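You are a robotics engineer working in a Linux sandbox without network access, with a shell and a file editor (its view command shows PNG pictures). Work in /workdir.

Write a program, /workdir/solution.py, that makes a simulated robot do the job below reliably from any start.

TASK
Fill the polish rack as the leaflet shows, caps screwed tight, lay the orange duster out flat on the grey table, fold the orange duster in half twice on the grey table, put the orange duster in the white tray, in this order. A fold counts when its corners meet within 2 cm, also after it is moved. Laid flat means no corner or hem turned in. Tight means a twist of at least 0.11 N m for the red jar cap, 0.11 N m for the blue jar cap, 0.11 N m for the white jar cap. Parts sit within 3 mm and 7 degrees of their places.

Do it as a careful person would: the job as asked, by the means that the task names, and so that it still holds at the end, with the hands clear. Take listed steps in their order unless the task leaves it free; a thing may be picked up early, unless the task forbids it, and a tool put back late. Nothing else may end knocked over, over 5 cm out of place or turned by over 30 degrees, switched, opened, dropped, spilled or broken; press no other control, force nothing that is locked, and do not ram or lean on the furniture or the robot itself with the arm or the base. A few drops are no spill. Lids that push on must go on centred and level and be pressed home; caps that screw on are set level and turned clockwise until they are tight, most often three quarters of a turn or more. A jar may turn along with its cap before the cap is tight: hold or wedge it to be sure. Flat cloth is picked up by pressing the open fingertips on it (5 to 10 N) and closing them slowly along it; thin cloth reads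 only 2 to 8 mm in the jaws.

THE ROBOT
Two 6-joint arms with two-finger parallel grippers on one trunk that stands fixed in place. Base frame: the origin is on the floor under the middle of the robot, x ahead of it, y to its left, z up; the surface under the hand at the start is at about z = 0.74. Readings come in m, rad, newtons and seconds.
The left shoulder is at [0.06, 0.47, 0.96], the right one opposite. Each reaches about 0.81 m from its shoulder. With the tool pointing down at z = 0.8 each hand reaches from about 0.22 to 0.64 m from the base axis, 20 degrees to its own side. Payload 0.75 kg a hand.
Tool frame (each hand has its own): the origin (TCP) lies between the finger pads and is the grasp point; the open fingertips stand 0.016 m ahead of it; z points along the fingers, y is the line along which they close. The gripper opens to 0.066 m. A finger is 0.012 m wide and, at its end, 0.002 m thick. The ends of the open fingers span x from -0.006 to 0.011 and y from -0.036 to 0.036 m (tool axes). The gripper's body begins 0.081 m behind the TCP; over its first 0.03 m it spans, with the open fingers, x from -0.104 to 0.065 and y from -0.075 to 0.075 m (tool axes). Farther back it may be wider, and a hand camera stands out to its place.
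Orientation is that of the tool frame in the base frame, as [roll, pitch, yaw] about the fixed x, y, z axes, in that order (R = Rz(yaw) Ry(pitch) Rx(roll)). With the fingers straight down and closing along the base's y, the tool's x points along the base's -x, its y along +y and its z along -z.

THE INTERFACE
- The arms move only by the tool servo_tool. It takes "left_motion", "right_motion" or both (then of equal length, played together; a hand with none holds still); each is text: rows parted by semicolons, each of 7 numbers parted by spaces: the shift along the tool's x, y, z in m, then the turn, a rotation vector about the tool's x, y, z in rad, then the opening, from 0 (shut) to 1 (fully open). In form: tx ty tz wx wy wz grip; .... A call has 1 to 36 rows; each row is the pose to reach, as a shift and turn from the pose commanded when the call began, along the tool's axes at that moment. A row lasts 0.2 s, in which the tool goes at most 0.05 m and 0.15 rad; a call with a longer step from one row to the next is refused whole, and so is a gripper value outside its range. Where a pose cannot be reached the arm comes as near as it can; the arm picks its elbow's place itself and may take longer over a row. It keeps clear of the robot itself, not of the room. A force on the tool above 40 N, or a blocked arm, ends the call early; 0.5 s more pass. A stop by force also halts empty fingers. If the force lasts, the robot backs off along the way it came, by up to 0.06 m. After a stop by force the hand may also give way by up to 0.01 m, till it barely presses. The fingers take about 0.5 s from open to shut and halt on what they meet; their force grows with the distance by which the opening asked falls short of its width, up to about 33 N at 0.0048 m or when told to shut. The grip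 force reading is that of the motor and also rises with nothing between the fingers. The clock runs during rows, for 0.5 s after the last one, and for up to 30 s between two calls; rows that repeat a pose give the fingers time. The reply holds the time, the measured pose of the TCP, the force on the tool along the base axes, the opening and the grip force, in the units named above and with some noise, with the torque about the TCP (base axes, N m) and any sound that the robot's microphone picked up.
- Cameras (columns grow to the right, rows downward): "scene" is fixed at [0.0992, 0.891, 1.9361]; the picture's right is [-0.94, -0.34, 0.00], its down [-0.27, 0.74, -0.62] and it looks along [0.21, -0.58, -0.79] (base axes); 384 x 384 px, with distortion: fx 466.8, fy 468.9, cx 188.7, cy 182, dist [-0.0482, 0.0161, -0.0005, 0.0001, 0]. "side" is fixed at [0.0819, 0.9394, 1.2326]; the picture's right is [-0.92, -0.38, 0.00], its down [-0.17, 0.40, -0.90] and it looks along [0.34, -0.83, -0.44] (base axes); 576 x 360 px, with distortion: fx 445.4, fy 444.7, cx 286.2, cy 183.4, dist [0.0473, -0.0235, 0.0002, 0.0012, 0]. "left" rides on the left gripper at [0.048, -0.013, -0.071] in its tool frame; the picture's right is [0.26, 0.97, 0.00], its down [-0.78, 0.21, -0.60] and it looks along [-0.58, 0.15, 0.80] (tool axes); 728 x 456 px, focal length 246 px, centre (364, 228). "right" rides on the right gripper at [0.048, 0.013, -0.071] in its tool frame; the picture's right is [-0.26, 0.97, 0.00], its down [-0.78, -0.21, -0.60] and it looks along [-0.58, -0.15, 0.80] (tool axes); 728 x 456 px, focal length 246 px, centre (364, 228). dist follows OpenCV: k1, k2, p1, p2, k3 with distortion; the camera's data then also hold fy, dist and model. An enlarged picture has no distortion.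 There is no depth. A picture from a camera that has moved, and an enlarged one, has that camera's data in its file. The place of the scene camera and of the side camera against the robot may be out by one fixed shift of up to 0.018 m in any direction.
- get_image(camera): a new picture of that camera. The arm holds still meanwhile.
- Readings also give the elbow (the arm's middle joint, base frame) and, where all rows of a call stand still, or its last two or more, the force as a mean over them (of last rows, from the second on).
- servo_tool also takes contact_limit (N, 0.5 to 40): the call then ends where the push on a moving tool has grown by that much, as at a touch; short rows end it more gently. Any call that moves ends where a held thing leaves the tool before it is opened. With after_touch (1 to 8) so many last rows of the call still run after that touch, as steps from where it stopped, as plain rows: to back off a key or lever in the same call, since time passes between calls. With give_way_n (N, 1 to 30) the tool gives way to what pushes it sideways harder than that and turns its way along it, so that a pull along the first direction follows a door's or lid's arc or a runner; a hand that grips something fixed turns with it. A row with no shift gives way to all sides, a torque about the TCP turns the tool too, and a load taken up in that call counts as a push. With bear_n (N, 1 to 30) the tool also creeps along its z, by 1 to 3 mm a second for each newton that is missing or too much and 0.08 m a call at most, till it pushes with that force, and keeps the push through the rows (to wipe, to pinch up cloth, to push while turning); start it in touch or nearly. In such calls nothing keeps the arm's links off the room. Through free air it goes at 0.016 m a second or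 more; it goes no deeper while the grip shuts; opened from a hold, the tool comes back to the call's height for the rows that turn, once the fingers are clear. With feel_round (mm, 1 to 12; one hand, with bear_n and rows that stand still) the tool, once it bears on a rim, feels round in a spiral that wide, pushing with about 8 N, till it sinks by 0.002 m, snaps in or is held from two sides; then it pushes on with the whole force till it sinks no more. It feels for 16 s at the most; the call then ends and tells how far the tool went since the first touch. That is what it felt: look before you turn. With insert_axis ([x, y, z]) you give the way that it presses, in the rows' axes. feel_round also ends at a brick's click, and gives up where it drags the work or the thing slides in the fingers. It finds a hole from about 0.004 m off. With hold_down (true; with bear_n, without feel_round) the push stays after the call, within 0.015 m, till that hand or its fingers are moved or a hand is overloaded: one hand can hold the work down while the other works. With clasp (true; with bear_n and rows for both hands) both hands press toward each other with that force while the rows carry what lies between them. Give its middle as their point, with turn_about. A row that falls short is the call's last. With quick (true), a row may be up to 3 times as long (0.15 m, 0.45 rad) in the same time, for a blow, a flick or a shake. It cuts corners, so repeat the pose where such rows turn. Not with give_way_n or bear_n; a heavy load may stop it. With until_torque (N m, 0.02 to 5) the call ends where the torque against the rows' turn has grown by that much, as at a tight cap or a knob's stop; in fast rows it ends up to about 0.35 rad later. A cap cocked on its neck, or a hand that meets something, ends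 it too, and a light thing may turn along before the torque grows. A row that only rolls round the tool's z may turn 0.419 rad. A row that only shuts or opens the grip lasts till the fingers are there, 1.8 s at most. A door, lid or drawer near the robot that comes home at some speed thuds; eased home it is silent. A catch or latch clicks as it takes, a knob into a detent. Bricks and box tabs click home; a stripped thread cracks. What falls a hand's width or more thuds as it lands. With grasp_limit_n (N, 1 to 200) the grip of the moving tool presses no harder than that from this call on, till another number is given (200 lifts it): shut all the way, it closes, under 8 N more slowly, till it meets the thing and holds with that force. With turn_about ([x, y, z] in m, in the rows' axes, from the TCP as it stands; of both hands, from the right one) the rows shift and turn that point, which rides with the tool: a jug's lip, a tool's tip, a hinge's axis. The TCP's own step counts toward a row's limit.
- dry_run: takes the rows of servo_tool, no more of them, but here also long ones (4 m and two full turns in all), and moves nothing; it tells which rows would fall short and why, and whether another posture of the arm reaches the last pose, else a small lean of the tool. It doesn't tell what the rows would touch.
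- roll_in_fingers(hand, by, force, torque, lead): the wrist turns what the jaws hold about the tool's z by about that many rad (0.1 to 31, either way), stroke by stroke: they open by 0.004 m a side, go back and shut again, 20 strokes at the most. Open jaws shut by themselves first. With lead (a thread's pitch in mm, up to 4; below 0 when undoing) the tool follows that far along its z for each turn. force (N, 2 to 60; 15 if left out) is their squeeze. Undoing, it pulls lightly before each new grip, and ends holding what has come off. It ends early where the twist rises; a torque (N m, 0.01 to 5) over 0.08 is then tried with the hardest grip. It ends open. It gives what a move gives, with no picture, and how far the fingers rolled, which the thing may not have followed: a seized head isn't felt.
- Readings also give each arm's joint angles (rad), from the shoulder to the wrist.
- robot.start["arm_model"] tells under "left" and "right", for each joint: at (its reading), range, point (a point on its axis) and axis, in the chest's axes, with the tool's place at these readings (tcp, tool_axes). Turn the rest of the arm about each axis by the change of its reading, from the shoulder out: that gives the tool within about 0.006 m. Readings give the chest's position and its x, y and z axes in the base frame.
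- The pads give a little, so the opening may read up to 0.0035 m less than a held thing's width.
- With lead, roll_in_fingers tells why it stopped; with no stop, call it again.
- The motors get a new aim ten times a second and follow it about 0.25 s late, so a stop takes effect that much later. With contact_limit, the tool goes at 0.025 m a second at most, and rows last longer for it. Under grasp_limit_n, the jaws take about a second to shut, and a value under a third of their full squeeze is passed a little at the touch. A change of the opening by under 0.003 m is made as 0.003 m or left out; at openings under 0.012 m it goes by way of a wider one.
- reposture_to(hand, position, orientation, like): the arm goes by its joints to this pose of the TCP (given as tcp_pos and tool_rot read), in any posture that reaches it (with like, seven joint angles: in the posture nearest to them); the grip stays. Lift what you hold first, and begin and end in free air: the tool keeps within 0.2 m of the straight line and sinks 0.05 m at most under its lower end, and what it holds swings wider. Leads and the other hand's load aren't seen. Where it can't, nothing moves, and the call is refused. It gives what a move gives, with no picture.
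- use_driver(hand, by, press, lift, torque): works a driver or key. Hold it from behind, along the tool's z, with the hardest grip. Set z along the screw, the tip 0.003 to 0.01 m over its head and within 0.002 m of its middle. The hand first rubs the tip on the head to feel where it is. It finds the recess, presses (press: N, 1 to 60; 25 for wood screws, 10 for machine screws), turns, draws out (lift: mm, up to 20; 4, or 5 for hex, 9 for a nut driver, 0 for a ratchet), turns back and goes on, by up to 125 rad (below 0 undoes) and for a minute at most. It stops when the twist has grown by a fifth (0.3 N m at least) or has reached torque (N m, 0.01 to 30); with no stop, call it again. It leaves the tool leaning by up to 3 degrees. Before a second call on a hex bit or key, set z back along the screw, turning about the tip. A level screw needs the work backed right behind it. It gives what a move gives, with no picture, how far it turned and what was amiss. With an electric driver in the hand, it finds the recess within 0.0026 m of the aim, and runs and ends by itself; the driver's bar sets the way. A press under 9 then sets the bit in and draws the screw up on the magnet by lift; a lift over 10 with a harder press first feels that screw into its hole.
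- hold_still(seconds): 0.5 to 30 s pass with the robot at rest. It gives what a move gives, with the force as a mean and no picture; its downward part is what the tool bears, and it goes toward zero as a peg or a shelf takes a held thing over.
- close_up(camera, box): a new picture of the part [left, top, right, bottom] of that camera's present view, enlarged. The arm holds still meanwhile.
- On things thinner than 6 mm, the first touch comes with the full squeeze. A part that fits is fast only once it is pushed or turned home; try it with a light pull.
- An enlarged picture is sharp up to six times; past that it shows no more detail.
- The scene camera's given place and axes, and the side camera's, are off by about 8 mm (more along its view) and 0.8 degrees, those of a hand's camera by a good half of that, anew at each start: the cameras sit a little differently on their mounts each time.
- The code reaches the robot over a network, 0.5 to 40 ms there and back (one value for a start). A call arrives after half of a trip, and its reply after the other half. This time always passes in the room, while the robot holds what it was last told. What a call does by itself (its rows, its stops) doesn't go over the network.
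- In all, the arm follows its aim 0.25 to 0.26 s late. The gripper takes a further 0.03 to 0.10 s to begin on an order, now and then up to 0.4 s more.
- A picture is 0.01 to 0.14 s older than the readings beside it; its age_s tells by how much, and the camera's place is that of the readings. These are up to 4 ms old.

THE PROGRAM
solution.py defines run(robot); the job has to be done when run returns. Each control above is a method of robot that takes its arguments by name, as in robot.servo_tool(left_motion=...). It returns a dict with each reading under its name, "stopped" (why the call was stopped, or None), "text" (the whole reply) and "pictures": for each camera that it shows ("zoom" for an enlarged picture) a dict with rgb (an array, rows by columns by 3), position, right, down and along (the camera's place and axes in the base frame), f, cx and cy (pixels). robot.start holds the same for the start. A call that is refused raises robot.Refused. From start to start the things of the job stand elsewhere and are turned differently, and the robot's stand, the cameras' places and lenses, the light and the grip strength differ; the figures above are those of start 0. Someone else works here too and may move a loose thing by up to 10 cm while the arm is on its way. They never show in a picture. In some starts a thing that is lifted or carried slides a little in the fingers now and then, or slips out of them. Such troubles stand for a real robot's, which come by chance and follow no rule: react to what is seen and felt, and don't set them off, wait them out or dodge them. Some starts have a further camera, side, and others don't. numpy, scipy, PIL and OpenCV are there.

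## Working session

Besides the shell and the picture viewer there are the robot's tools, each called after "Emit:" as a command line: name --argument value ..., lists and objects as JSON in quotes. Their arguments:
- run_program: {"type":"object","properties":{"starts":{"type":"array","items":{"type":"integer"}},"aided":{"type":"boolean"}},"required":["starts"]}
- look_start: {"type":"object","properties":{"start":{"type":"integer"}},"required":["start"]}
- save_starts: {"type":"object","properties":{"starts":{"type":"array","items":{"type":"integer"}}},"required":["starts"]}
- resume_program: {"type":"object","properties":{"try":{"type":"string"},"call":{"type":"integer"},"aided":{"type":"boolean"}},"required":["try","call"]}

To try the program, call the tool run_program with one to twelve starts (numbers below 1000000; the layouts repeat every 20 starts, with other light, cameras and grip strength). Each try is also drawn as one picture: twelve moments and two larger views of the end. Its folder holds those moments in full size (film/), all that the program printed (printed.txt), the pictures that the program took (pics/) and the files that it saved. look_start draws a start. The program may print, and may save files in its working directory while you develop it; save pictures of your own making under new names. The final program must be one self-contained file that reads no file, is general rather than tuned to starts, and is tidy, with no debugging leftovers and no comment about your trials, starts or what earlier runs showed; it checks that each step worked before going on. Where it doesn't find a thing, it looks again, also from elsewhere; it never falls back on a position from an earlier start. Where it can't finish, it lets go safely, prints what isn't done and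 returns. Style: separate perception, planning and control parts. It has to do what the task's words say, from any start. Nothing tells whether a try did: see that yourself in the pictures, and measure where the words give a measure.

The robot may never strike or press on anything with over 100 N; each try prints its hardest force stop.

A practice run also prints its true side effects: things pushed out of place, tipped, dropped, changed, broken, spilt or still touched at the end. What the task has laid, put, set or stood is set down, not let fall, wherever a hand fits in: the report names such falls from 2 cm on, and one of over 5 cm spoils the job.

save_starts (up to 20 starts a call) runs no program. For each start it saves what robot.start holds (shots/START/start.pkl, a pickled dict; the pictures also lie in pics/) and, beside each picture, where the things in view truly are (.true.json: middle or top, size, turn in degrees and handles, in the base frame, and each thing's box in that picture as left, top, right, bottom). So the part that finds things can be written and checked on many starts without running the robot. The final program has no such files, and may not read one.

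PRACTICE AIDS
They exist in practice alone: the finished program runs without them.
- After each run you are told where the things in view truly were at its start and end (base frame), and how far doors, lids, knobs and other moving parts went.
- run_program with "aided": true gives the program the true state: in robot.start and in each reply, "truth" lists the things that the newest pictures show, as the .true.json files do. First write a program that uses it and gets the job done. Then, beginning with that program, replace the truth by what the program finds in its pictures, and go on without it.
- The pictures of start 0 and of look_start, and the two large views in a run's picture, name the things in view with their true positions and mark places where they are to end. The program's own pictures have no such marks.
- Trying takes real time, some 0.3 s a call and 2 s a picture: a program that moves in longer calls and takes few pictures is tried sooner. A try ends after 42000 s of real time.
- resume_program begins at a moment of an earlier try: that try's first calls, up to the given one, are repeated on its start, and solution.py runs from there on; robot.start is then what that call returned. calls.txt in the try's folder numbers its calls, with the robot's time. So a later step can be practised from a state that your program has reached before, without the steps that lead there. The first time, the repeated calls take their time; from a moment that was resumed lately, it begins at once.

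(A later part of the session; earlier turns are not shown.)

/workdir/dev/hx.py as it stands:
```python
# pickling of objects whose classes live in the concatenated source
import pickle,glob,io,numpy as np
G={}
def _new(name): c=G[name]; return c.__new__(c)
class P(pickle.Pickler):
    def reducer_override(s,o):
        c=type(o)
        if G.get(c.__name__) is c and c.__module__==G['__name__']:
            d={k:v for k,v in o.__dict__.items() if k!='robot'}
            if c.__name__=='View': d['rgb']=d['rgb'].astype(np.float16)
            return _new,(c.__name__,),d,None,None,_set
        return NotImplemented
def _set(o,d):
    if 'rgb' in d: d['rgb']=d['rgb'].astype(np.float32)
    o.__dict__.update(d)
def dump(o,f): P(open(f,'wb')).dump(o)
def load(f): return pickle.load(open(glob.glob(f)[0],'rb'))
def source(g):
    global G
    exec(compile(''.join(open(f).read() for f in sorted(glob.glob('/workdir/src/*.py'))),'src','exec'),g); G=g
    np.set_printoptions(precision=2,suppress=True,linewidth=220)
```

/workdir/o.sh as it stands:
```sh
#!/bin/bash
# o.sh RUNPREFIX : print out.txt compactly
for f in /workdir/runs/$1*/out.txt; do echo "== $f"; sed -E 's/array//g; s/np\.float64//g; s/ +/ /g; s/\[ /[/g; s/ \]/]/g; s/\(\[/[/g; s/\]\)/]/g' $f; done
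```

```bash
cd /workdir && ./o.sh 045 | grep -v "plan_hem\|locate" | cut -c1-230
```

```text
== /workdir/runs/045_start406/out.txt
[25 47s/47] sight ('left', 'rack', np.True_, 10, [0.1, 0.5, 0.2, 0.3, 0.3, 0.4, 0.7, 0.2, 0.2, 0.2], [-0. , 0. , 3.9, -2.8, 0.5, 4.9])
[47 93s/90] sight ('right', 'rack', np.True_, 10, [0.2, 0.6, 0.2, 0.2, 0.2, 0.2, 0.2, 0.2, 0.2, 0.2], [21.3, 3.3, -4.5, 0.1, 0.6, -4.1])
[66 127s/124] sight ('right', 'dish', np.True_, 17, [0.1, 0.7, 0.3, 0.2, 0.3, 0.2, 0.3, 0.2, 0.2, 0.2, 0.4, 0.4, 0.3, 0.3, 0.5, 0.5, 0.4], [20.7, 3.7, -1.5, 0.4, 0.9, -4.3])
[68 134s/128] checkpoint ready at call 68
[71 140s/133] free_corner ([306. , 169.4, 740.], [-280., -148., -6.])
[89 176s/172] front [341. -10.6 740.]
[89 176s/172] checkpoint room at call 89
[95 190s/188] hold [('r', [402.9, -266.3, 758.7], 0.0, [-3.2, -1.4, 2.9])]
[95 190s/188] PRINT Trying again, as the right hand has no good hold of the duster.
[103 209s/229] hold [('r', [414.9, -282.5, 754.5], 1.1, [-0.6, -0.8, 7.9])]
[103 209s/229] PRINT Trying again, as the right hand has no good hold of the duster.
[110 222s/259] hold [('r', [423. , -291.3, 753.3], 3.8, [-0.3, 0.4, 15.7])]
[111 225s/267] hold [('r', [423.7, -289.3, 1112.], 3.8, [-9.2, -4.1, -6.1])]
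[119 241s/295] survey (2, 'area 0.34', 'unseen', 0, 'spans', [247, 233, 35, 90, 257, 234], 'truth', [[390, -15, 743], [413, -52, 743], [618, -36, 744], [377, 36, 743]], 'top', 0.794, 'open', 0.35))
[124 257s/332] hold [('l', [385.9, -50.1, 750.5], 5.9, [-2. , 5.6, 11.6]), ('r', [617.2, -28.3, 748.7], 3.4, [-3. , -2. , 9.8])]
[125 264s/361] hold [('l', [645.5, 102.4, 1027.5], 5.3, [-6.9, 3.8, -1.5]), ('r', [646.9, -126.2, 1018.5], 2.1, [17.5, 11.2, 4.8])]
[136 291s/403] survey (3, 'area 0.95', 'unseen', 0, 'spans', [196, 254, 270, 278, 383, 321], 'truth', [[531, 160, 752], [346, 61, 743], [315, -159, 751], [563, -93, 743]], 'top', 0.765, 'open', 0.93))
[141 304s/439] hold [('l', [529.6, 166.5, 747.9], 2.5, [-3.3, 3.6, 16.6]), ('r', [588.2, -58.6, 746.6], 5.7, [-9.2, -3.5, 7.1])]
[142 309s/454] hold [('l', [645. , 109.9, 1009.4], 2.5, [4.4, -5.2, 1.3]), ('r', [647.1, -120. , 1022.7], 5.3, [0.5, 1.4, -1.5])]
[151 331s/484] survey (3, 'area 0.82', 'unseen', 0, 'spans', [219, 211, 269, 271, 350, 342], 'truth', [[372, 114, 757], [553, 109, 743], [529, -165, 743], [341, -150, 755]], 'top', 0.767, 'open', 0.81))
[156 340s/496] hold [('r', [537.8, -136.6, 743.1], 2.7, [-9.8, -5.7, 11.2])]
[157 343s/503] hold [('r', [539.2, -135.5, 1113.9], 2.5, [0.8, 0.9, -3.7])]
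[166 363s/530] survey (2, 'area 0.45', 'unseen', 0, 'spans', [278, 297, 58, 91, 278, 313], 'truth', [[301, 47, 682], [421, -89, 747], [592, 23, 747], [348, -83, 774]], 'top', 0.776, 'open', 0.46))
[172 374s/550] hold [('l', [302.2, 56.9, 737.], 0.0, [-3. , 3.1, 5.1]), ('r', [434.7, -60.2, 744.7], 6.1, [-6.7, -4.2, 12.1])]
[172 374s/550] PRINT Trying again, as the left hand has no good hold of the duster.
[178 387s/568] survey (2, 'area 0.45', 'unseen', 0, 'spans', [267, 255, 46, 169, 262, 288], 'truth', [[298, 34, 662], [420, -82, 751], [565, 66, 747], [370, -109, 753]], 'top', 0.775, 'open', 0.47))
[183 400s/601] hold [('l', [568.2, 73.9, 745.9], 0.0, [-2.9, 1.9, 7.6]), ('r', [386.5, -80.6, 746.4], 4.6, [-0.2, 1.6, 15.1])]
[183 400s/601] PRINT Trying again, as the left hand has no good hold of the duster.
[189 415s/616] survey (2, 'area 0.47', 'unseen', 0, 'spans', [277, 298, 45, 99, 291, 298], 'truth', [[298, 38, 671], [431, -85, 751], [574, 68, 745], [379, -113, 747]], 'top', 0.77, 'open', 0.49))
[194 428s/648] hold [('l', [567.6, 88.7, 746.], 7.1, [-0.6, -0.2, 9.5]), ('r', [399.4, -83.7, 743.3], 4.6, [-3.2, -2.8, 9.])]
[195 434s/664] hold [('l', [646.2, 108.3, 1026.3], 6.9, [5.9, -4.3, 3.7]), ('r', [643.7, -133.2, 1023.], 2.7, [-12.6, -6.1, -3.2])]
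[207 463s/698] survey (4, 'area 0.81', 'unseen', 0, 'spans', [214, 233, 270, 261, 353, 341], 'truth', [[575, -118, 745], [525, 148, 757], [370, 116, 751], [337, -146, 769]], 'top', 0.774, 'open', 0.81))
[212 473s/715] hold [('l', [527.2, 162.6, 746.6], 0.0, [-6.6, 9.4, 15.7]), ('r', [580.2, -93.8, 745.1], 2.5, [-1.1, 0.5, 12.5])]
[212 473s/715] PRINT Trying again, as the left hand has no good hold of the duster.
[220 490s/734] survey (3, 'area 0.82', 'unseen', 0, 'spans', [206, 235, 257, 270, 346, 341], 'truth', [[583, -122, 749], [537, 133, 754], [384, 113, 752], [356, -152, 772]], 'top', 0.772, 'open', 0.81))
[225 504s/759] hold [('l', [558.1, 120.4, 745.1], 6.7, [1.1, 0.5, 9.5])]
[226 507s/767] hold [('l', [558.6, 120. , 1104.4], 3.4, [1.2, 0. , -4.7])]
[236 531s/796] survey (3, 'area 0.47', 'unseen', 0, 'spans', [252, 301, 65, 133, 272, 304], 'truth', [[461, -16, 743], [587, -17, 758], [412, -26, 743], [263, -45, 673]], 'top', 0.772, 'open', 0.49))
[241 551s/841] hold [('l', [476. , 73. , 743.9], 8.8, [0. , -2.7, 10.5]), ('r', [316. , 48.4, 746.1], 4.2, [0.7, -2.5, 8.6])]
[243 560s/867] hold [('l', [644.8, 34.1, 1073.], 3.6, [-13.5, 11.1, -4.8]), ('r', [648. , -126.1, 1073.], 4.0, [-5.7, -2.5, -0.9])]
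[256 592s/911] survey (3, 'area 0.77', 'unseen', 0, 'spans', [139, 240, 270, 230, 322, 295], 'truth', [[593, -86, 748], [412, 120, 754], [403, -20, 743], [353, -197, 744]], 'top', 0.769, 'open', 0.76))
[261 606s/933] hold [('l', [428.5, 114. , 744.4], 7.3, [-0.5, -0.3, 10.5]), ('r', [594.3, -66.6, 746.7], 2.7, [-4. , 2.3, 7.7])]
[262 611s/947] hold [('l', [645.2, 111.9, 1024.6], 2.3, [-14.6, 8.4, -4.5]), ('r', [646.2, -131.6, 1023.2], 2.5, [14.5, 9.5, 2.4])]
[272 636s/979] survey (3, 'area 0.90', 'unseen', 0, 'spans', [235, 233, 272, 269, 357, 359], 'truth', [[339, -147, 776], [348, 104, 782], [570, 103, 745], [551, -174, 743]], 'top', 0.782, 'open', 0.89))
[277 645s/991] hold [('l', [569.2, 102.5, 745.6], 2.7, [-7. , 2.4, 7.2]), ('r', [561.8, -142.1, 743.3], 4.0, [0.6, 2.5, 5.])]
[278 650s/1005] hold [('l', [648.3, 110.1, 1014.], 2.5, [13.6, -9.7, 1.5]), ('r', [646.5, -130.9, 1023.7], 3.6, [6.8, 4.4, -1.5])]
[286 671s/1038] survey (2, 'area 0.95', 'unseen', 0, 'spans', [263, 243, 274, 268, 381, 361], 'truth', [[510, -142, 743], [550, 126, 746], [280, 110, 735], [294, -153, 749]], 'top', 0.761, 'open', 0.9))
[291 690s/1076] hold [('l', [553.2, 127.3, 744.7], 2.3, [-8.8, 3.3, 8.8]), ('r', [550.1, -120.4, 745.6], 3.8, [-6.7, -2.9, 9.2])]
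[292 695s/1089] hold [('l', [645.7, 111.5, 1016.4], 2.1, [17.1, -12. , 3.9]), ('r', [647.6, -134.5, 1024.4], 3.6, [2.1, 1.6, 1.8])]
[300 714s/1121] survey (2, 'area 0.88', 'unseen', 0, 'spans', [240, 226, 278, 267, 362, 354], 'truth', [[278, -147, 736], [329, 111, 743], [536, 76, 744], [470, -189, 745]], 'top', 0.752, 'open', 0.87))
[305 727s/1139] hold [('l', [351.7, 104.2, 744.9], 6.5, [-0.7, 3.2, 14.1])]
[306 730s/1146] hold [('l', [350.9, 104.1, 1116.6], 2.7, [-8.6, 9.9, -8.8])]
[315 752s/1171] survey (2, 'area 0.42', 'unseen', 0, 'spans', [238, 92, 226, 208, 296, 223], 'truth', [[340, -17, 743], [597, -15, 772], [392, 86, 753], [383, -108, 743]], 'top', 0.775, 'open', 0.43))
[320 763s/1191] hold [('l', [419.9, 87.3, 746.5], 2.3, [1.2, -0.9, 12.9]), ('r', [355.9, -80.8, 746.4], 8.2, [3.4, 4. , 17.1])]
[321 769s/1208] hold [('l', [646. , 98.9, 1025.4], 2.3, [-14.1, 7.8, -3.9]), ('r', [645.4, -120. , 1023.6], 4.6, [-15.6, -6.9, -4.5])]
[331 794s/1246] survey (3, 'area 0.48', 'unseen', 0, 'spans', [262, 242, 47, 242, 282, 261], 'truth', [[332, -54, 754], [570, -7, 757], [333, 110, 746], [337, -110, 743]], 'top', 0.774, 'open', 0.49))
[337 811s/1282] hold [('l', [359.6, 102.6, 744.8], 4.8, [1.9, -2.7, 14.4]), ('r', [348.3, -113.7, 746.6], 3.2, [2.8, -0.9, 19.8])]
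[338 817s/1300] hold [('l', [646.7, 99.7, 1027.8], 2.5, [-4.6, 1.2, 1.1]), ('r', [648.2, -121.4, 1027.], 2.7, [1.3, 1.3, 2.9])]
[348 840s/1328] survey (3, 'area 0.66', 'unseen', 0, 'spans', [255, 138, 269, 238, 294, 332], 'truth', [[444, -201, 758], [579, 31, 752], [334, 101, 769], [377, -125, 743]], 'top', 0.782, 'open', 0.66))
[352 848s/1334] call servo_tool {} stopped in row 3 (right hand): the force on the tool passed its limit at 40 N (the readings are from after the stop); the commanded pose is now the measured one []
[353 854s/1355] hold [('l', [575.5, 34.9, 748.7], 3.6, [1.4, -5.6, 1.2]), ('r', [460.6, -178.4, 744.9], 4.8, [0.5, 2.1, 0.])]
[354 860s/1374] hold [('l', [645.2, 107.7, 1031.3], 3.2, [1.1, -0.5, 1.7]), ('r', [645.7, -130.6, 1017.2], 4.8, [3.8, 3.4, 2.2])]
[364 884s/1416] survey (3, 'area 0.87', 'unseen', 0, 'spans', [246, 248, 274, 257, 366, 360], 'truth', [[286, -155, 735], [280, 109, 730], [512, 128, 743], [521, -150, 743]], 'top', 0.754, 'open', 0.92))
[369 899s/1452] hold [('l', [541.6, 116.9, 745.7], 3.6, [-3. , -0.9, 8.4]), ('r', [545.9, -125. , 744.], 4.8, [-9.7, -4.6, 9.])]
[370 904s/1469] hold [('l', [646.7, 109.8, 1019.2], 2.9, [-9.8, 6. , -3.4]), ('r', [646.3, -129.6, 1017.3], 3.6, [4.7, 2.3, -1.7])]
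[380 928s/1506] survey (3, 'area 0.77', 'unseen', 0, 'spans', [199, 203, 278, 274, 338, 344], 'truth', [[515, -170, 743], [509, 105, 743], [362, 121, 755], [345, -153, 760]], 'top', 0.778, 'open', 0.74))
[385 942s/1534] hold [('r', [350.4, -130. , 743.7], 6.5, [1.4, -2. , 15.9])]
[386 945s/1541] hold [('r', [349.5, -130.7, 1116.4], 5.5, [-8. , -8.4, -8.])]
[390 954s/1559] EXC Setback('the duster would not lie flat') [('main', 2054), ('spread_out', 1929)]
== /workdir/runs/045_start407/out.txt
[24 43s/44] sight ('left', 'rack', np.True_, 10, [0.3, 0.2, 0.2, 0.7, 0.5, 0.2, 0.1, 0.2, 0.2, 0.4], [-0. , 0. , -0.4, -0.8, -1.8, -5.1])
[44 87s/83] sight ('right', 'rack', np.True_, 9, [0.4, 0.7, 1. , 0.3, 0.2, 0.2, 0.2, 0.2, 0.2], [-2.9, -3.7, -7.3, -8.2, -0.9, 12.2])
[64 128s/122] sight ('right', 'dish', np.True_, 16, [0.3, 0.8, 1.2, 0.3, 0.3, 0.3, 0.3, 0.3, 0.2, 0.2, 0.2, 0.7, 0.3, 0.1, 0.2, 0.3], [-2.9, -2.4, -0.8, -7.6, -0.9, 10.9])
[65 133s/125] checkpoint ready at call 65
[67 136s/128] free_corner ([293.3, 149.8, 740.], [-282., -150., -6.])
[75 149s/142] front [328.3 -30.2 740.]
[75 149s/142] checkpoint room at call 75
[80 163s/162] hold [('r', [364. , -307.4, 754.6], 4.4, [-2.9, -2.9, 2.7])]
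[81 165s/170] hold [('r', [361. , -307.9, 1118.1], 4.4, [-7.3, -3.4, -6.1])]
[89 182s/200] survey (2, 'area 0.30', 'unseen', 0, 'spans', [223, 146, 105, 99, 223, 191], 'truth', [[393, -36, 744], [390, -85, 746], [593, -26, 743], [436, -17, 789]], 'top', 0.789, 'open', 0.32))
[94 202s/251] hold [('l', [397.8, -84.6, 747.6], 2.3, [0.7, 1.3, 7.]), ('r', [599.8, -42. , 753.4], 8.7, [-2.5, -1.1, 11.6])]
[96 210s/276] hold [('l', [632.9, 78.3, 1035.2], 2.3, [-12.3, 8.1, -3.1]), ('r', [633.1, -140.8, 1030.8], 7.8, [-2. , -1.3, -4.1])]
[107 238s/318] survey (3, 'area 0.70', 'unseen', 0, 'spans', [258, 193, 187, 231, 312, 298], 'truth', [[590, -6, 744], [341, 94, 747], [341, -161, 743], [488, -166, 743]], 'top', 0.777, 'open', 0.69))
[112 247s/332] hold [('l', [352.8, 76. , 741.7], 2.8, [-2.5, 4.4, 5.]), ('r', [569.9, -17.7, 749.], 3.0, [-4.8, -1.5, 9.6])]
[114 257s/362] hold [('l', [631.3, 84.7, 1015.6], 2.5, [-4.9, 1.8, 0.7]), ('r', [632.4, -147.2, 1039.1], 2.3, [-6.5, -1.1, -1.6])]
[124 282s/402] survey (3, 'area 0.85', 'unseen', 0, 'spans', [224, 220, 271, 276, 353, 353], 'truth', [[370, -147, 764], [364, 114, 769], [556, 127, 743], [565, -151, 743]], 'top', 0.769, 'open', 0.84))
[129 301s/443] hold [('l', [552.6, 100.4, 743.8], 2.8, [5.8, -5.7, 7.2]), ('r', [549.2, -136.5, 745.1], 5.3, [-1.6, -0.5, 9.8])]
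[130 306s/457] hold [('l', [632.1, 87. , 1012.4], 2.5, [9.9, -6.5, 3.8]), ('r', [632.9, -148.3, 1024.4], 4.6, [18.2, 11.9, 5.3])]
[138 327s/494] survey (2, 'area 0.90', 'unseen', 0, 'spans', [236, 234, 273, 271, 364, 355], 'truth', [[501, -181, 743], [538, 90, 743], [334, 115, 743], [296, -153, 750]], 'top', 0.754, 'open', 0.89))
[143 341s/529] hold [('l', [546.6, 71.7, 746.8], 3.0, [0. , -3.6, 10.8]), ('r', [515.3, -172.1, 744.7], 6.9, [2. , 3.8, 12.1])]
[144 346s/545] hold [('l', [632.4, 89.3, 1010.8], 2.8, [4.9, -4.1, 2.2]), ('r', [633.1, -148.5, 1020.], 3.7, [9.8, 6.5, 1.4])]
[152 365s/580] survey (2, 'area 0.74', 'unseen', 0, 'spans', [186, 202, 271, 268, 338, 327], 'truth', [[352, -160, 748], [397, 97, 749], [505, 119, 745], [524, -156, 743]], 'top', 0.771, 'open', 0.74))
[157 375s/595] hold [('l', [324.5, 81.3, 744.2], 3.7, [1.5, 0.6, 8.6])]
[158 378s/603] hold [('l', [325. , 82.3, 1121.8], 3.5, [-7.5, 10. , -8.4])]
[167 399s/629] survey (2, 'area 0.35', 'unseen', 0, 'spans', [169, 245, 135, 67, 191, 259], 'truth', [[379, -84, 753], [585, -6, 743], [436, 43, 745], [373, -44, 743]], 'top', 0.794, 'open', 0.37))
[172 414s/666] hold [('l', [456. , 26.5, 747.6], 7.6, [-1.5, 3.6, 10.8]), ('r', [589. , -35.2, 750.6], 8.0, [-2.8, -1.1, 11.8])]
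[174 422s/691] call servo_tool {} stopped in row 6 (right hand): the arm was blocked; the commanded pose is now the measured one []
[174 422s/691] PRINT Trying again, as a move with the duster was cut short.
[181 436s/714] survey (2, 'area 0.40', 'unseen', 0, 'spans', [106, 122, 180, 255, 259, 226], 'truth', [[575, -146, 743], [583, -61, 743], [518, 94, 777], [510, 56, 743]], 'top', 0.782, 'open', 0.42))
[187 457s/764] hold [('l', [453.3, 26.2, 744.], 6.4, [-0.8, 1.7, 8.2]), ('r', [530.1, -133.7, 746.9], 7.1, [1.6, 0.8, 12.3])]
[188 463s/785] hold [('l', [634.4, 80.6, 1027.6], 5.5, [-9.1, 5.7, -2.1]), ('r', [633.5, -140.8, 1029.8], 3.0, [-17. , -7.8, -6.])]
[197 486s/826] survey (2, 'area 0.68', 'unseen', 0, 'spans', [186, 179, 272, 238, 311, 316], 'truth', [[405, -165, 743], [521, -171, 744], [528, 105, 743], [392, 105, 743]], 'top', 0.777, 'open', 0.69))
[202 504s/862] hold [('l', [511.7, 82.7, 743.8], 3.2, [-3.9, -0.1, 9.9]), ('r', [503.8, -156.2, 742.5], 3.9, [-3.4, 1.2, 11.6])]
[203 509s/877] hold [('l', [631.5, 89.3, 1029.7], 2.8, [-13.1, 6.8, -4.]), ('r', [633.4, -147.5, 1019.7], 3.7, [4.5, 2.9, 3.])]
[212 532s/917] survey (2, 'area 0.85', 'unseen', 0, 'spans', [221, 249, 272, 252, 354, 348], 'truth', [[570, -174, 746], [324, -165, 775], [375, 94, 751], [556, 105, 743]], 'top', 0.776, 'open', 0.84))
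[217 546s/935] hold [('l', [541.1, 82.5, 743.], 3.7, [7.6, -7.8, 7.9]), ('r', [554.7, -162.5, 742.5], 4.8, [-1.5, 1.3, 10.6])]
[218 551s/946] hold [('l', [635.8, 91.8, 1023.8], 3.5, [4.6, -3.3, 2.3]), ('r', [634.5, -149.6, 1024.8], 2.3, [2.4, 1.7, 1.3])]
[228 576s/981] survey (3, 'area 0.91', 'unseen', 0, 'spans', [244, 231, 277, 269, 368, 356], 'truth', [[323, -161, 743], [528, -136, 743], [515, 140, 743], [293, 107, 751]], 'top', 0.76, 'open', 0.89))
[233 588s/1000] hold [('r', [544.9, -123.8, 746.], 4.6, [-7.8, -4. , 8.8])]
[234 592s/1008] hold [('r', [546.4, -123.2, 1112.7], 4.4, [13. , 9.3, 5.5])]
[243 613s/1035] survey (2, 'area 0.51', 'unseen', 0, 'spans', [198, 248, 150, 145, 196, 321], 'truth', [[393, -102, 760], [632, -12, 750], [446, -16, 743], [311, 22, 749]], 'top', 0.785, 'open', 0.51))
[249 624s/1051] call servo_tool {'grasp_limit_n': 200} stopped in row 3 (left hand): the held thing left the tool; the commanded pose is now the measured one []
[250 626s/1057] hold [('l', [355.8, 76.4, 743.3], 3.7, [2. , -1.3, 3.6]), ('r', [397. , -87.2, 745.], 2.5, [-0.5, 0.2, 1.6])]
[251 631s/1072] hold [('l', [633.7, 81. , 1029.3], 3.0, [-11.5, 7.7, -3.5]), ('r', [633.2, -138.4, 1028.], 2.3, [-10.5, -5.5, -2.6])]
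< truncated lines 116-203 >
...a 0.37', 'unseen', 0, 'spans', [259, 133, 181, 100, 258, 204], 'truth', [[431, -101, 745], [365, 59, 743], [608, -24, 760], [386, 60, 754]], 'top', 0.784, 'open', 0.37))
[169 368s/536] hold [('l', [380.5, 45.8, 744.7], 0.0, [-0.1, 1.2, 16.7]), ('r', [465.1, -99.9, 744.4], 8.1, [-2.3, -0.1, 13.8])]
[169 368s/536] PRINT Trying again, as the left hand has no good hold of the duster.
[176 384s/561] survey (2, 'area 0.38', 'unseen', 0, 'spans', [272, 130, 185, 99, 254, 211], 'truth', [[431, -93, 743], [344, 68, 743], [605, 1, 755], [395, 60, 743]], 'top', 0.783, 'open', 0.39))
[182 402s/600] hold [('l', [365.5, 61.8, 744.2], 3.6, [2.8, -1.4, 13.6]), ('r', [471.4, -88.3, 744.4], 6.6, [3.6, 5.2, 14.3])]
[183 407s/619] hold [('l', [635.2, 78.9, 1027.8], 2.7, [-15.6, 5.2, -5.5]), ('r', [637.1, -121.9, 1022.8], 3.3, [1. , 4.5, 2.6])]
[195 437s/667] survey (4, 'area 1.00', 'unseen', 0, 'spans', [265, 266, 269, 227, 354, 372], 'truth', [[338, -120, 743], [319, 98, 743], [587, 96, 743], [576, -178, 743]], 'top', 0.761, 'open', 0.98))
[200 456s/706] hold [('l', [577.2, 91.9, 746.], 8.1, [-3.3, -0.4, 8.7]), ('r', [580.7, -155.6, 744.1], 3.3, [-6. , -2.6, 4.4])]
[201 462s/723] hold [('l', [643. , 103.6, 1028.6], 3.0, [0.6, 0.4, 2.3]), ('r', [643.7, -144.7, 1016.7], 3.3, [-5.6, -2.7, -4.5])]
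[215 495s/765] survey (5, 'area 0.90', 'unseen', 0, 'spans', [238, 236, 269, 268, 355, 362], 'truth', [[570, -157, 744], [558, 114, 752], [345, 111, 763], [352, -157, 765]], 'top', 0.766, 'open', 0.89))
[221 507s/783] hold [('l', [337.1, 97.7, 745.9], 5.4, [2.4, -5.7, 13.8]), ('r', [348.2, -141.6, 744.], 6.9, [1.6, 5.1, 14.6])]
[222 513s/801] hold [('l', [639.3, 97.8, 1024.8], 3.3, [-14.3, 6.7, -4.7]), ('r', [642.3, -137.4, 1027.4], 4.2, [-16.3, -8.7, -5.8])]
[231 538s/837] survey (2, 'area 0.90', 'unseen', 0, 'spans', [237, 236, 271, 265, 356, 359], 'truth', [[564, -174, 744], [574, 101, 745], [360, 111, 756], [359, -162, 759]], 'top', 0.76, 'open', 0.88))
[237 550s/852] hold [('r', [348.8, -141.6, 744.3], 4.5, [-1.9, -2.1, 15.2])]
[238 553s/860] hold [('r', [348.4, -144.7, 1119.], 4.2, [-8.5, -9.9, -10.2])]
[247 575s/890] survey (2, 'area 0.43', 'unseen', 0, 'spans', [254, 273, 19, 125, 283, 251], 'truth', [[401, -117, 777], [385, 14, 749], [424, 12, 743], [618, -29, 747]], 'top', 0.782, 'open', 0.43))
[252 585s/910] hold [('l', [401.6, 56.6, 747.3], 7.5, [-4.6, 4.3, 12.1]), ('r', [414.9, -97.6, 744.2], 3.0, [-8.1, -5.9, 10.5])]
[253 591s/928] hold [('l', [644.4, 88.5, 1028.8], 7.2, [3.7, -2.1, 2.2]), ('r', [643.4, -130.5, 1023.9], 2.7, [3.4, 3. , 3.8])]
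[263 614s/967] survey (3, 'area 0.57', 'unseen', 0, 'spans', [93, 252, 269, 240, 320, 263], 'truth', [[332, -151, 774], [341, 34, 743], [348, 165, 743], [553, -20, 743]], 'top', 0.774, 'open', 0.58))
[268 624s/980] hold [('l', [360.2, 150.1, 743.8], 3.3, [-2.2, -1.2, 11.6]), ('r', [544.9, -10.2, 747.4], 3.6, [-9.5, -4.9, 8.])]
[269 629s/994] hold [('l', [641.5, 102.3, 1026.2], 2.7, [-13.1, 7.7, -3.5]), ('r', [641.9, -140.5, 1023.9], 2.7, [-14. , -7.1, -5.4])]
[279 654s/1032] survey (3, 'area 1.01', 'unseen', 0, 'spans', [272, 260, 275, 268, 383, 376], 'truth', [[531, -201, 743], [591, 66, 745], [318, 112, 743], [273, -154, 746]], 'top', 0.76, 'open', 0.98))
[284 668s/1056] hold [('l', [579.4, 66.9, 746.8], 5.1, [-1.2, -1. , 8.1]), ('r', [533.6, -181.9, 742.4], 4.5, [-0.3, 1.9, 12.9])]
[285 671s/1063] call servo_tool {} stopped in row 5 (left hand): the held thing left the tool; the commanded pose is now the measured one []
[285 671s/1063] PRINT Trying again, as a move with the duster was cut short.
[293 686s/1075] survey (2, 'area 1.03', 'unseen', 0, 'spans', [271, 269, 266, 275, 381, 384], 'truth', [[564, -217, 743], [605, 51, 745], [335, 97, 743], [298, -175, 747]], 'top', 0.748, 'open', 1.0))
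[293 686s/1075] checkpoint flat at call 293
[293 686s/1075] fold_once Setback the left hand cannot pinch at [0.6 0. 0.7]
[293 686s/1075] EXC Setback('the left hand cannot pinch at [0.6 0. 0.7]') [('main', 2055), ('fold_once', 1939), ('pinch_stances', 1326)]
== /workdir/runs/045_start412/out.txt
[25 47s/46] sight ('left', 'rack', np.True_, 10, [0.2, 0.2, 0.2, 0.9, 0.2, 0.3, 0.2, 0.9, 0.4, 0.4], [-0. , -0. , 2. , 1.5, -0.8, -1.2])
[37 79s/73] sight ('right', 'rack', False, 5, [0.4, 0.1, 0.1, 0.2, 0.1], [-33.2, -6.7, 2.9, 3.8, -1.1, -2.3])
[63 130s/122] sight ('right', 'rack', np.True_, 10, [0.2, 0.3, 0.1, 0.1, 0.3, 0.2, 0.2, 0.3, 0.1, 0.3], [-38.4, -2.5, 1.9, 3.8, -0.4, -5.2])
[81 165s/156] sight ('right', 'dish', np.True_, 17, [0.2, 0.3, 0.2, 0.1, 0.3, 0.2, 0.2, 0.4, 0.1, 0.3, 0.2, 0.5, 0.1, 0.2, 0.2, 0.7, 9.1], [-38.2, -4.1, 0.2, 3.3, -0.2, -4.4])
[82 168s/158] checkpoint ready at call 82
[84 170s/161] free_corner ([235.1, 95.5, 740.], [-286., -142., -6.])
[92 180s/172] front [270.1 -84.5 740.]
[92 180s/172] checkpoint room at call 92
[97 191s/189] hold [('r', [330.4, -375. , 756.3], 7.7, [-0.1, 0. , 9.8])]
[98 193s/198] hold [('r', [330. , -376.5, 1116.7], 6.5, [-7.7, -1.7, -6.2])]
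[106 212s/229] survey (2, 'area 0.27', 'unseen', 0, 'spans', [167, 161, 88, 84, 206, 164], 'truth', [[403, -101, 743], [354, -92, 743], [520, -67, 743], [391, -37, 751]], 'top', 0.8, 'open', 0.28))
[111 221s/246] hold [('r', [398.5, -52.8, 752.3], 7.7, [0.9, -3.3, 18.9])]
[112 224s/254] hold [('r', [397.8, -52.1, 1110.], 4.0, [0.3, 0.2, -4.3])]
[120 240s/278] survey (2, 'area 0.34', 'unseen', 0, 'spans', [263, 244, 91, 43, 283, 238], 'truth', [[481, -118, 743], [268, -75, 743], [346, -49, 759], [488, -105, 763]], 'top', 0.791, 'open', 0.34))
[125 253s/315] hold [('l', [251. , -85.5, 741.7], 6.0, [-2.5, 8.1, 6.7]), ('r', [474. , -141. , 747.3], 5.5, [-5.5, -1.6, 14.1])]
[126 259s/334] hold [('l', [575.8, 30.5, 1028.3], 2.5, [-9.1, 6.8, -2.7]), ('r', [578. , -197.9, 1021.6], 3.0, [8.4, 4.5, 4.7])]
[136 285s/367] survey (3, 'area 0.92', 'unseen', 0, 'spans', [267, 183, 271, 267, 324, 370], 'truth', [[329, -146, 743], [308, 79, 743], [558, -26, 744], [439, -275, 743]], 'top', 0.765, 'open', 0.9))
[141 299s/391] hold [('l', [521. , -54.2, 747.7], 2.5, [-7. , 4.3, 7.7]), ('r', [413.2, -268.3, 743.1], 5.7, [-3.4, 2.5, 16.1])]
[142 304s/408] hold [('l', [574.8, 30.7, 1020.3], 2.5, [15.8, -14.4, 3.7]), ('r', [575.9, -203. , 1021.3], 5.5, [13.5, 9.2, 5.3])]
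[152 326s/439] survey (3, 'area 0.87', 'unseen', 0, 'spans', [226, 234, 270, 271, 364, 346], 'truth', [[524, -195, 745], [507, 78, 751], [316, 53, 762], [314, -212, 749]], 'top', 0.764, 'open', 0.86))
[157 337s/452] hold [('l', [495.3, 39.8, 744.4], 2.5, [4. , -4. , 7.9]), ('r', [497.7, -197.2, 744.6], 2.5, [-5.3, -2.9, 9.4])]
[158 342s/465] hold [('l', [577. , 33.2, 1034.], 2.5, [-8.3, 5.7, -2.1]), ('r', [574.7, -201.6, 1017.8], 2.5, [18.4, 10. , 5.])]
[169 368s/499] survey (4, 'area 0.89', 'unseen', 0, 'spans', [239, 232, 271, 272, 363, 356], 'truth', [[273, -205, 773], [292, 51, 777], [520, 62, 747], [517, -213, 743]], 'top', 0.777, 'open', 0.87))
[174 376s/509] hold [('l', [495. , 33.9, 743.7], 2.7, [-10.5, 10.2, 8.2])]
[175 379s/517] hold [('l', [496.4, 35.1, 1109.8], 2.7, [0.3, -0.3, -4.5])]
[186 404s/549] survey (3, 'area 0.44', 'unseen', 0, 'spans', [324, 299, 62, 36, 332, 297], 'truth', [[273, -163, 743], [354, 13, 743], [558, -72, 746], [407, -99, 743]], 'top', 0.774, 'open', 0.45))
[191 418s/580] hold [('l', [340.4, -16. , 744.6], 4.3, [0.1, -4. , 12.5]), ('r', [536.9, -95.2, 748.7], 2.5, [-5.7, -3.3, 8.7])]
[193 426s/601] hold [('l', [577.9, 21.2, 1039.1], 4.0, [-13.5, 10.1, -4.7]), ('r', [574.7, -194.8, 1037.2], 2.5, [-12.1, -6.6, -5.9])]
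[204 451s/636] survey (3, 'area 1.02', 'unseen', 0, 'spans', [267, 265, 270, 267, 386, 370], 'truth', [[529, 57, 743], [260, 58, 755], [241, -203, 743], [511, -219, 743]], 'top', 0.755, 'open', 0.99))
[209 466s/665] hold [('l', [494.6, 29.5, 744.6], 2.5, [-3.1, 1.9, 9.5]), ('r', [478.7, -216.4, 743.3], 6.3, [-2. , 1.2, 14.6])]
[210 471s/678] hold [('l', [573.7, 36.9, 1016.8], 2.0, [-7.3, 4.9, -3.9]), ('r', [574.5, -206.3, 1021.3], 5.5, [17.8, 10.8, 5.5])]
[223 501s/714] survey (5, 'area 0.95', 'unseen', 0, 'spans', [265, 241, 273, 265, 377, 362], 'truth', [[233, 51, 740], [502, 91, 743], [484, -182, 743], [274, -216, 749]], 'top', 0.764, 'open', 0.93))
[228 517s/746] hold [('l', [491.3, 47.3, 744.3], 2.5, [-4.2, 4.4, 8.4]), ('r', [485.3, -187.8, 745.4], 7.3, [-8. , -3.3, 13.3])]
[229 522s/764] hold [('l', [575.3, 32.4, 1016.5], 2.0, [0.7, -1.7, -2.7]), ('r', [574.7, -202.2, 1023.2], 3.7, [9.8, 7.4, 0.4])]
[239 546s/797] survey (3, 'area 1.01', 'unseen', 0, 'spans', [267, 271, 272, 260, 383, 374], 'truth', [[529, 62, 743], [259, 58, 754], [249, -203, 743], [519, -215, 743]], 'top', 0.754, 'open', 0.99))
[245 564s/827] hold [('l', [254.9, 34.7, 742.3], 2.5, [-0.8, 2.3, 9.7]), ('r', [236.7, -196.6, 742.7], 8.3, [-1.4, -3. , 16.8])]
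[246 570s/841] hold [('l', [576.8, 28.6, 1025.1], 2.5, [-13.5, 10.4, -3.8]), ('r', [574.4, -202. , 1023.2], 2.5, [-9.5, -5.7, -2.5])]
[256 594s/871] survey (3, 'area 1.02', 'unseen', 0, 'spans', [268, 270, 272, 266, 382, 379], 'truth', [[555, 86, 743], [285, 60, 757], [300, -207, 747], [574, -191, 743]], 'top', 0.757, 'open', 1.0))
[256 594s/871] checkpoint flat at call 256
[256 594s/871] fold_once Setback the left hand cannot pinch at [0.5 0. 0.7]
[256 594s/871] EXC Setback('the left hand cannot pinch at [0.5 0. 0.7]') [('main', 2055), ('fold_once', 1939), ('pinch_stances', 1326)]
== /workdir/runs/045_start419/out.txt
[24 41s/45] sight ('left', 'rack', np.True_, 10, [0.1, 0.1, 0.2, 0.1, 0.1, 0.2, 0.2, 0.1, 0.4, 0.2], [0. , -0. , -1.1, -4.9, 0.5, 10.4])
[41 76s/80] sight ('right', 'rack', np.True_, 8, [0.2, 0.1, 0.1, 0.1, 0.2, 0.1, 0.3, 0.3], [-19.6, 0.6, -3.1, 2.7, -2.2, -5.])
[59 106s/113] sight ('right', 'dish', np.True_, 15, [0.2, 0.1, 0.2, 0.2, 0.1, 0.2, 0.3, 0.3, 0.3, 0.5, 0.3, 0.4, 0.4, 0.7, 0.4], [-20.2, 2.7, -3.2, 4.1, -3.5, -6.])
[61 113s/117] checkpoint ready at call 61
[63 115s/119] free_corner ([245. , 305.1, 740.], [-282., -144., -6.])
[80 144s/151] front [280. 125.4 740.]
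[80 144s/151] checkpoint room at call 80
[85 154s/166] hold [('r', [321.9, -125.6, 756.1], 6.9, [-0.5, -0.5, 5.])]
[86 157s/174] hold [('r', [321.1, -123.6, 1118.6], 6.9, [-9.4, -10.6, -11.6])]
[87 159s/181] PRINT Trying again, as the right hand cannot reach [0.5 0.1 0.8].
[96 178s/208] survey (2, 'area 0.23', 'unseen', 0, 'spans', [120, 107, 126, 113, 166, 164], 'truth', [[318, 172, 743], [317, 71, 743], [369, 106, 765], [251, 194, 743]], 'top', 0.814, 'open', 0.24))
[101 187s/215] hold [('l', [343.7, 197.5, 779.], 0.0, [-0.1, 0.5, 2.9]), ('r', [246.3, 74.3, 802.7], 0.0, [0.3, -6.5, 7.2])]
[101 187s/215] PRINT Trying again, as the left hand has no good hold of the duster.
[107 200s/224] survey (2, 'area 0.23', 'unseen', 0, 'spans', [121, 105, 128, 113, 166, 164], 'truth', [[318, 172, 743], [317, 71, 743], [369, 106, 765], [251, 194, 743]], 'top', 0.814, 'open', 0.24))
[112 210s/232] hold [('l', [344. , 200.6, 780.1], 0.0, [-0.3, 0.1, 1.7]), ('r', [259.5, 98.6, 793.3], 0.0, [6.1, -4. , 4.8])]
[112 210s/232] PRINT Trying again, as the left hand has no good hold of the duster.
[118 223s/246] survey (2, 'area 0.23', 'unseen', 0, 'spans', [121, 107, 127, 111, 166, 164], 'truth', [[318, 172, 743], [317, 71, 743], [369, 107, 764], [251, 194, 743]], 'top', 0.814, 'open', 0.24))
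[123 232s/253] hold [('l', [345.2, 198.7, 785.], 0.0, [0.7, -2.2, 1.]), ('r', [243.7, 82.3, 803.9], 0.0, [-0.7, -0.9, 7.5])]
[123 232s/253] PRINT Trying again, as the left hand has no good hold of the duster.
[129 245s/262] survey (2, 'area 0.23', 'unseen', 0, 'spans', [121, 106, 127, 113, 166, 164], 'truth', [[318, 172, 743], [317, 71, 743], [369, 107, 764], [251, 194, 743]], 'top', 0.814, 'open', 0.24))
[134 256s/294] hold [('l', [238.2, 102.9, 748.2], 3.6, [-0.9, 2.4, 4.5])]
[135 260s/303] hold [('l', [238.5, 102.9, 1129.1], 3.6, [-4.7, 10.4, -8.3])]
[145 283s/331] survey (3, 'area 0.42', 'unseen', 0, 'spans', [267, 204, 107, 130, 259, 264], 'truth', [[299, 133, 754], [492, 61, 748], [443, 50, 746], [309, 128, 746]], 'top', 0.78, 'open', 0.44))
[150 296s/357] hold [('l', [328.5, 249.2, 743.5], 5.9, [-1.7, -0.3, 18.2]), ('r', [457.2, 63.3, 745.3], 3.0, [-6. , -10.2, 5.5])]
[151 302s/375] hold [('l', [587.1, 235.3, 1028.3], 3.3, [-17.7, 7.4, -7.8]), ('r', [584.5, 11.3, 1028.], 2.6, [-15.7, -12.7, -4.1])]
[160 323s/410] survey (3, 'area 0.44', 'unseen', 0, 'spans', [112, 149, 267, 241, 293, 277], 'truth', [[251, 243, 750], [318, 1, 757], [276, 0, 753], [281, 244, 743]], 'top', 0.772, 'open', 0.45))
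[165 337s/455] hold [('l', [348.4, 266.3, 743.9], 7.9, [-7.4, -0.9, 21.3]), ('r', [412.3, 36.3, 746.6], 3.0, [-1.3, 1.2, 9.6])]
[166 342s/476] hold [('l', [585.3, 245.6, 1027.2], 4.0, [-15.2, 5.9, -6.6]), ('r', [585.1, 5.2, 1027.8], 2.6, [-15.4, -11.7, -4.6])]
[174 362s/515] survey (2, 'area 0.58', 'unseen', 0, 'spans', [155, 139, 268, 272, 315, 300], 'truth', [[334, 261, 743], [339, -15, 743], [413, 0, 743], [437, 272, 743]], 'top', 0.772, 'open', 0.57))
[179 376s/539] hold [('l', [431.3, 249.9, 742.3], 3.3, [-3. , 0. , 11.5]), ('r', [413.2, 8.1, 743.], 6.6, [-3.9, -3.8, 9.])]
[180 382s/556] hold [('l', [585.8, 245.5, 1029.], 3.0, [-15.9, 7.5, -6.2]), ('r', [587.8, 4.4, 1031.2], 5.6, [5.1, 4.5, 4.8])]
[187 400s/588] survey (2, 'area 0.83', 'unseen', 0, 'spans', [219, 214, 273, 265, 343, 349], 'truth', [[485, 247, 743], [466, -28, 743], [294, -14, 750], [306, 257, 762]], 'top', 0.764, 'open', 0.83))
[192 419s/638] hold [('l', [492.2, 223.3, 743.5], 8.3, [-3.3, -2.2, 9.3]), ('r', [466.7, -15.3, 743.1], 5.3, [-5.3, -1.8, 8.])]
[193 425s/661] hold [('l', [585.1, 241.6, 1027.], 3.6, [-8. , 1.8, -2.4]), ('r', [583.6, 7.3, 1011.3], 4.3, [-3.9, -1.9, -0.7])]
[200 444s/694] survey (2, 'area 0.71', 'unseen', 0, 'spans', [192, 183, 273, 272, 327, 335], 'truth', [[306, 270, 749], [307, 4, 749], [455, -16, 743], [466, 262, 743]], 'top', 0.773, 'open', 0.7))
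[205 460s/732] hold [('l', [477. , 242.1, 743.3], 7.3, [-3.4, 0.3, 12.7])]
[206 463s/741] hold [('l', [476.7, 243.1, 1119.1], 4.0, [-11.8, 7.9, -8.8])]
[214 481s/766] survey (2, 'area 0.57', 'unseen', 0, 'spans', [142, 324, 222, 129, 251, 297], 'truth', [[419, 265, 745], [246, 77, 756], [431, 128, 743], [578, 106, 743]], 'top', 0.779, 'open', 0.58))
[220 498s/790] hold [('l', [410.8, 241.2, 741.7], 2.6, [-0.3, -3.1, 18.1]), ('r', [250.1, 85.8, 741.8], 2.3, [-3.6, -11.4, 5.4])]
[221 503s/804] hold [('l', [585.3, 237.1, 1028.9], 2.3, [-15.5, 7.1, -6.]), ('r', [583.5, 14.9, 1027.2], 2.3, [-15.4, -11.9, -5.3])]
[229 525s/831] survey (2, 'area 1.02', 'unseen', 0, 'spans', [268, 269, 271, 259, 373, 382], 'truth', [[269, 260, 749], [294, -1, 757], [567, 9, 743], [540, 287, 743]], 'top', 0.757, 'open', 1.0))
[229 525s/831] checkpoint flat at call 229
[229 525s/831] fold_once Setback the right hand cannot pinch at [0.5 0. 0.7]
[229 525s/831] EXC Setback('the right hand cannot pinch at [0.5 0. 0.7]') [('main', 2055), ('fold_once', 1939), ('pinch_stances', 1326)]
```

```bash
cd /workdir; cat dev/sh.py; python - <<'E'
import cv2,numpy as np,glob
fs=[('407',n) for n in (124,138,152,197,212,228)]+[('412',n) for n in (152,169,204,223)]+[('419',n) for n in (160,174,187,200,229)]
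ims=[]
for s,n in fs:
    im=cv2.imread(f'runs/045_start{s}/v/{n:04d}c.png'); im=cv2.resize(im,(300,300)); cv2.putText(im,f'{s}/{n}',(4,14),0,.5,(255,255,255)); ims.append(im)
cv2.imwrite('view/m.png',np.vstack([np.hstack(ims[i:i+5]) for i in range(0,15,5)]))
E
```

```text
# sh.py RUN cols height [from] [to] [kinds]: montage of v/*.png (+ views if 'v' in kinds)
import sys,glob,os; sys.path.insert(0,'/workdir/dev')
import hx; hx.source(globals())
run,cols,H=sys.argv[1],int(sys.argv[2]),int(sys.argv[3]); a=int(sys.argv[4]) if len(sys.argv)>4 else 0; b=int(sys.argv[5]) if len(sys.argv)>5 else 1e9; kinds=sys.argv[6] if len(sys.argv)>6 else 'pc'
ims=[]
for f in sorted(glob.glob('/workdir/runs/%s*/v/*'%run)):
    n=os.path.basename(f); k='v' if n.endswith('pkl') else 's' if n.endswith('spr') else 'p' if n[4]=='.' else n[4]
    if not a<=int(n[:4])<=b or k not in kinds: continue
    im=hx.load(f).rgb[...,::-1].astype(np.uint8) if k=='v' else cv2.imread(f)
    im=cv2.resize(im,None,fx=H/im.shape[0],fy=H/im.shape[0],interpolation=cv2.INTER_AREA)[:H].copy()
    cv2.putText(im,f.split('/')[3].split('start')[1]+':'+n[:-4].lstrip('0'),(2,12),0,.45,(0,255,255)); ims.append(im)
rows=[np.hstack(ims[i:i+cols]) for i in range(0,len(ims),cols)]; W=max(r.shape[1] for r in rows)
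cv2.imwrite('/workdir/view/m.png',np.vstack([np.pad(r,((0,0),(0,W-r.shape[1]),(0,0))) for r in rows])); print(len(ims),W,H*len(rows))
```

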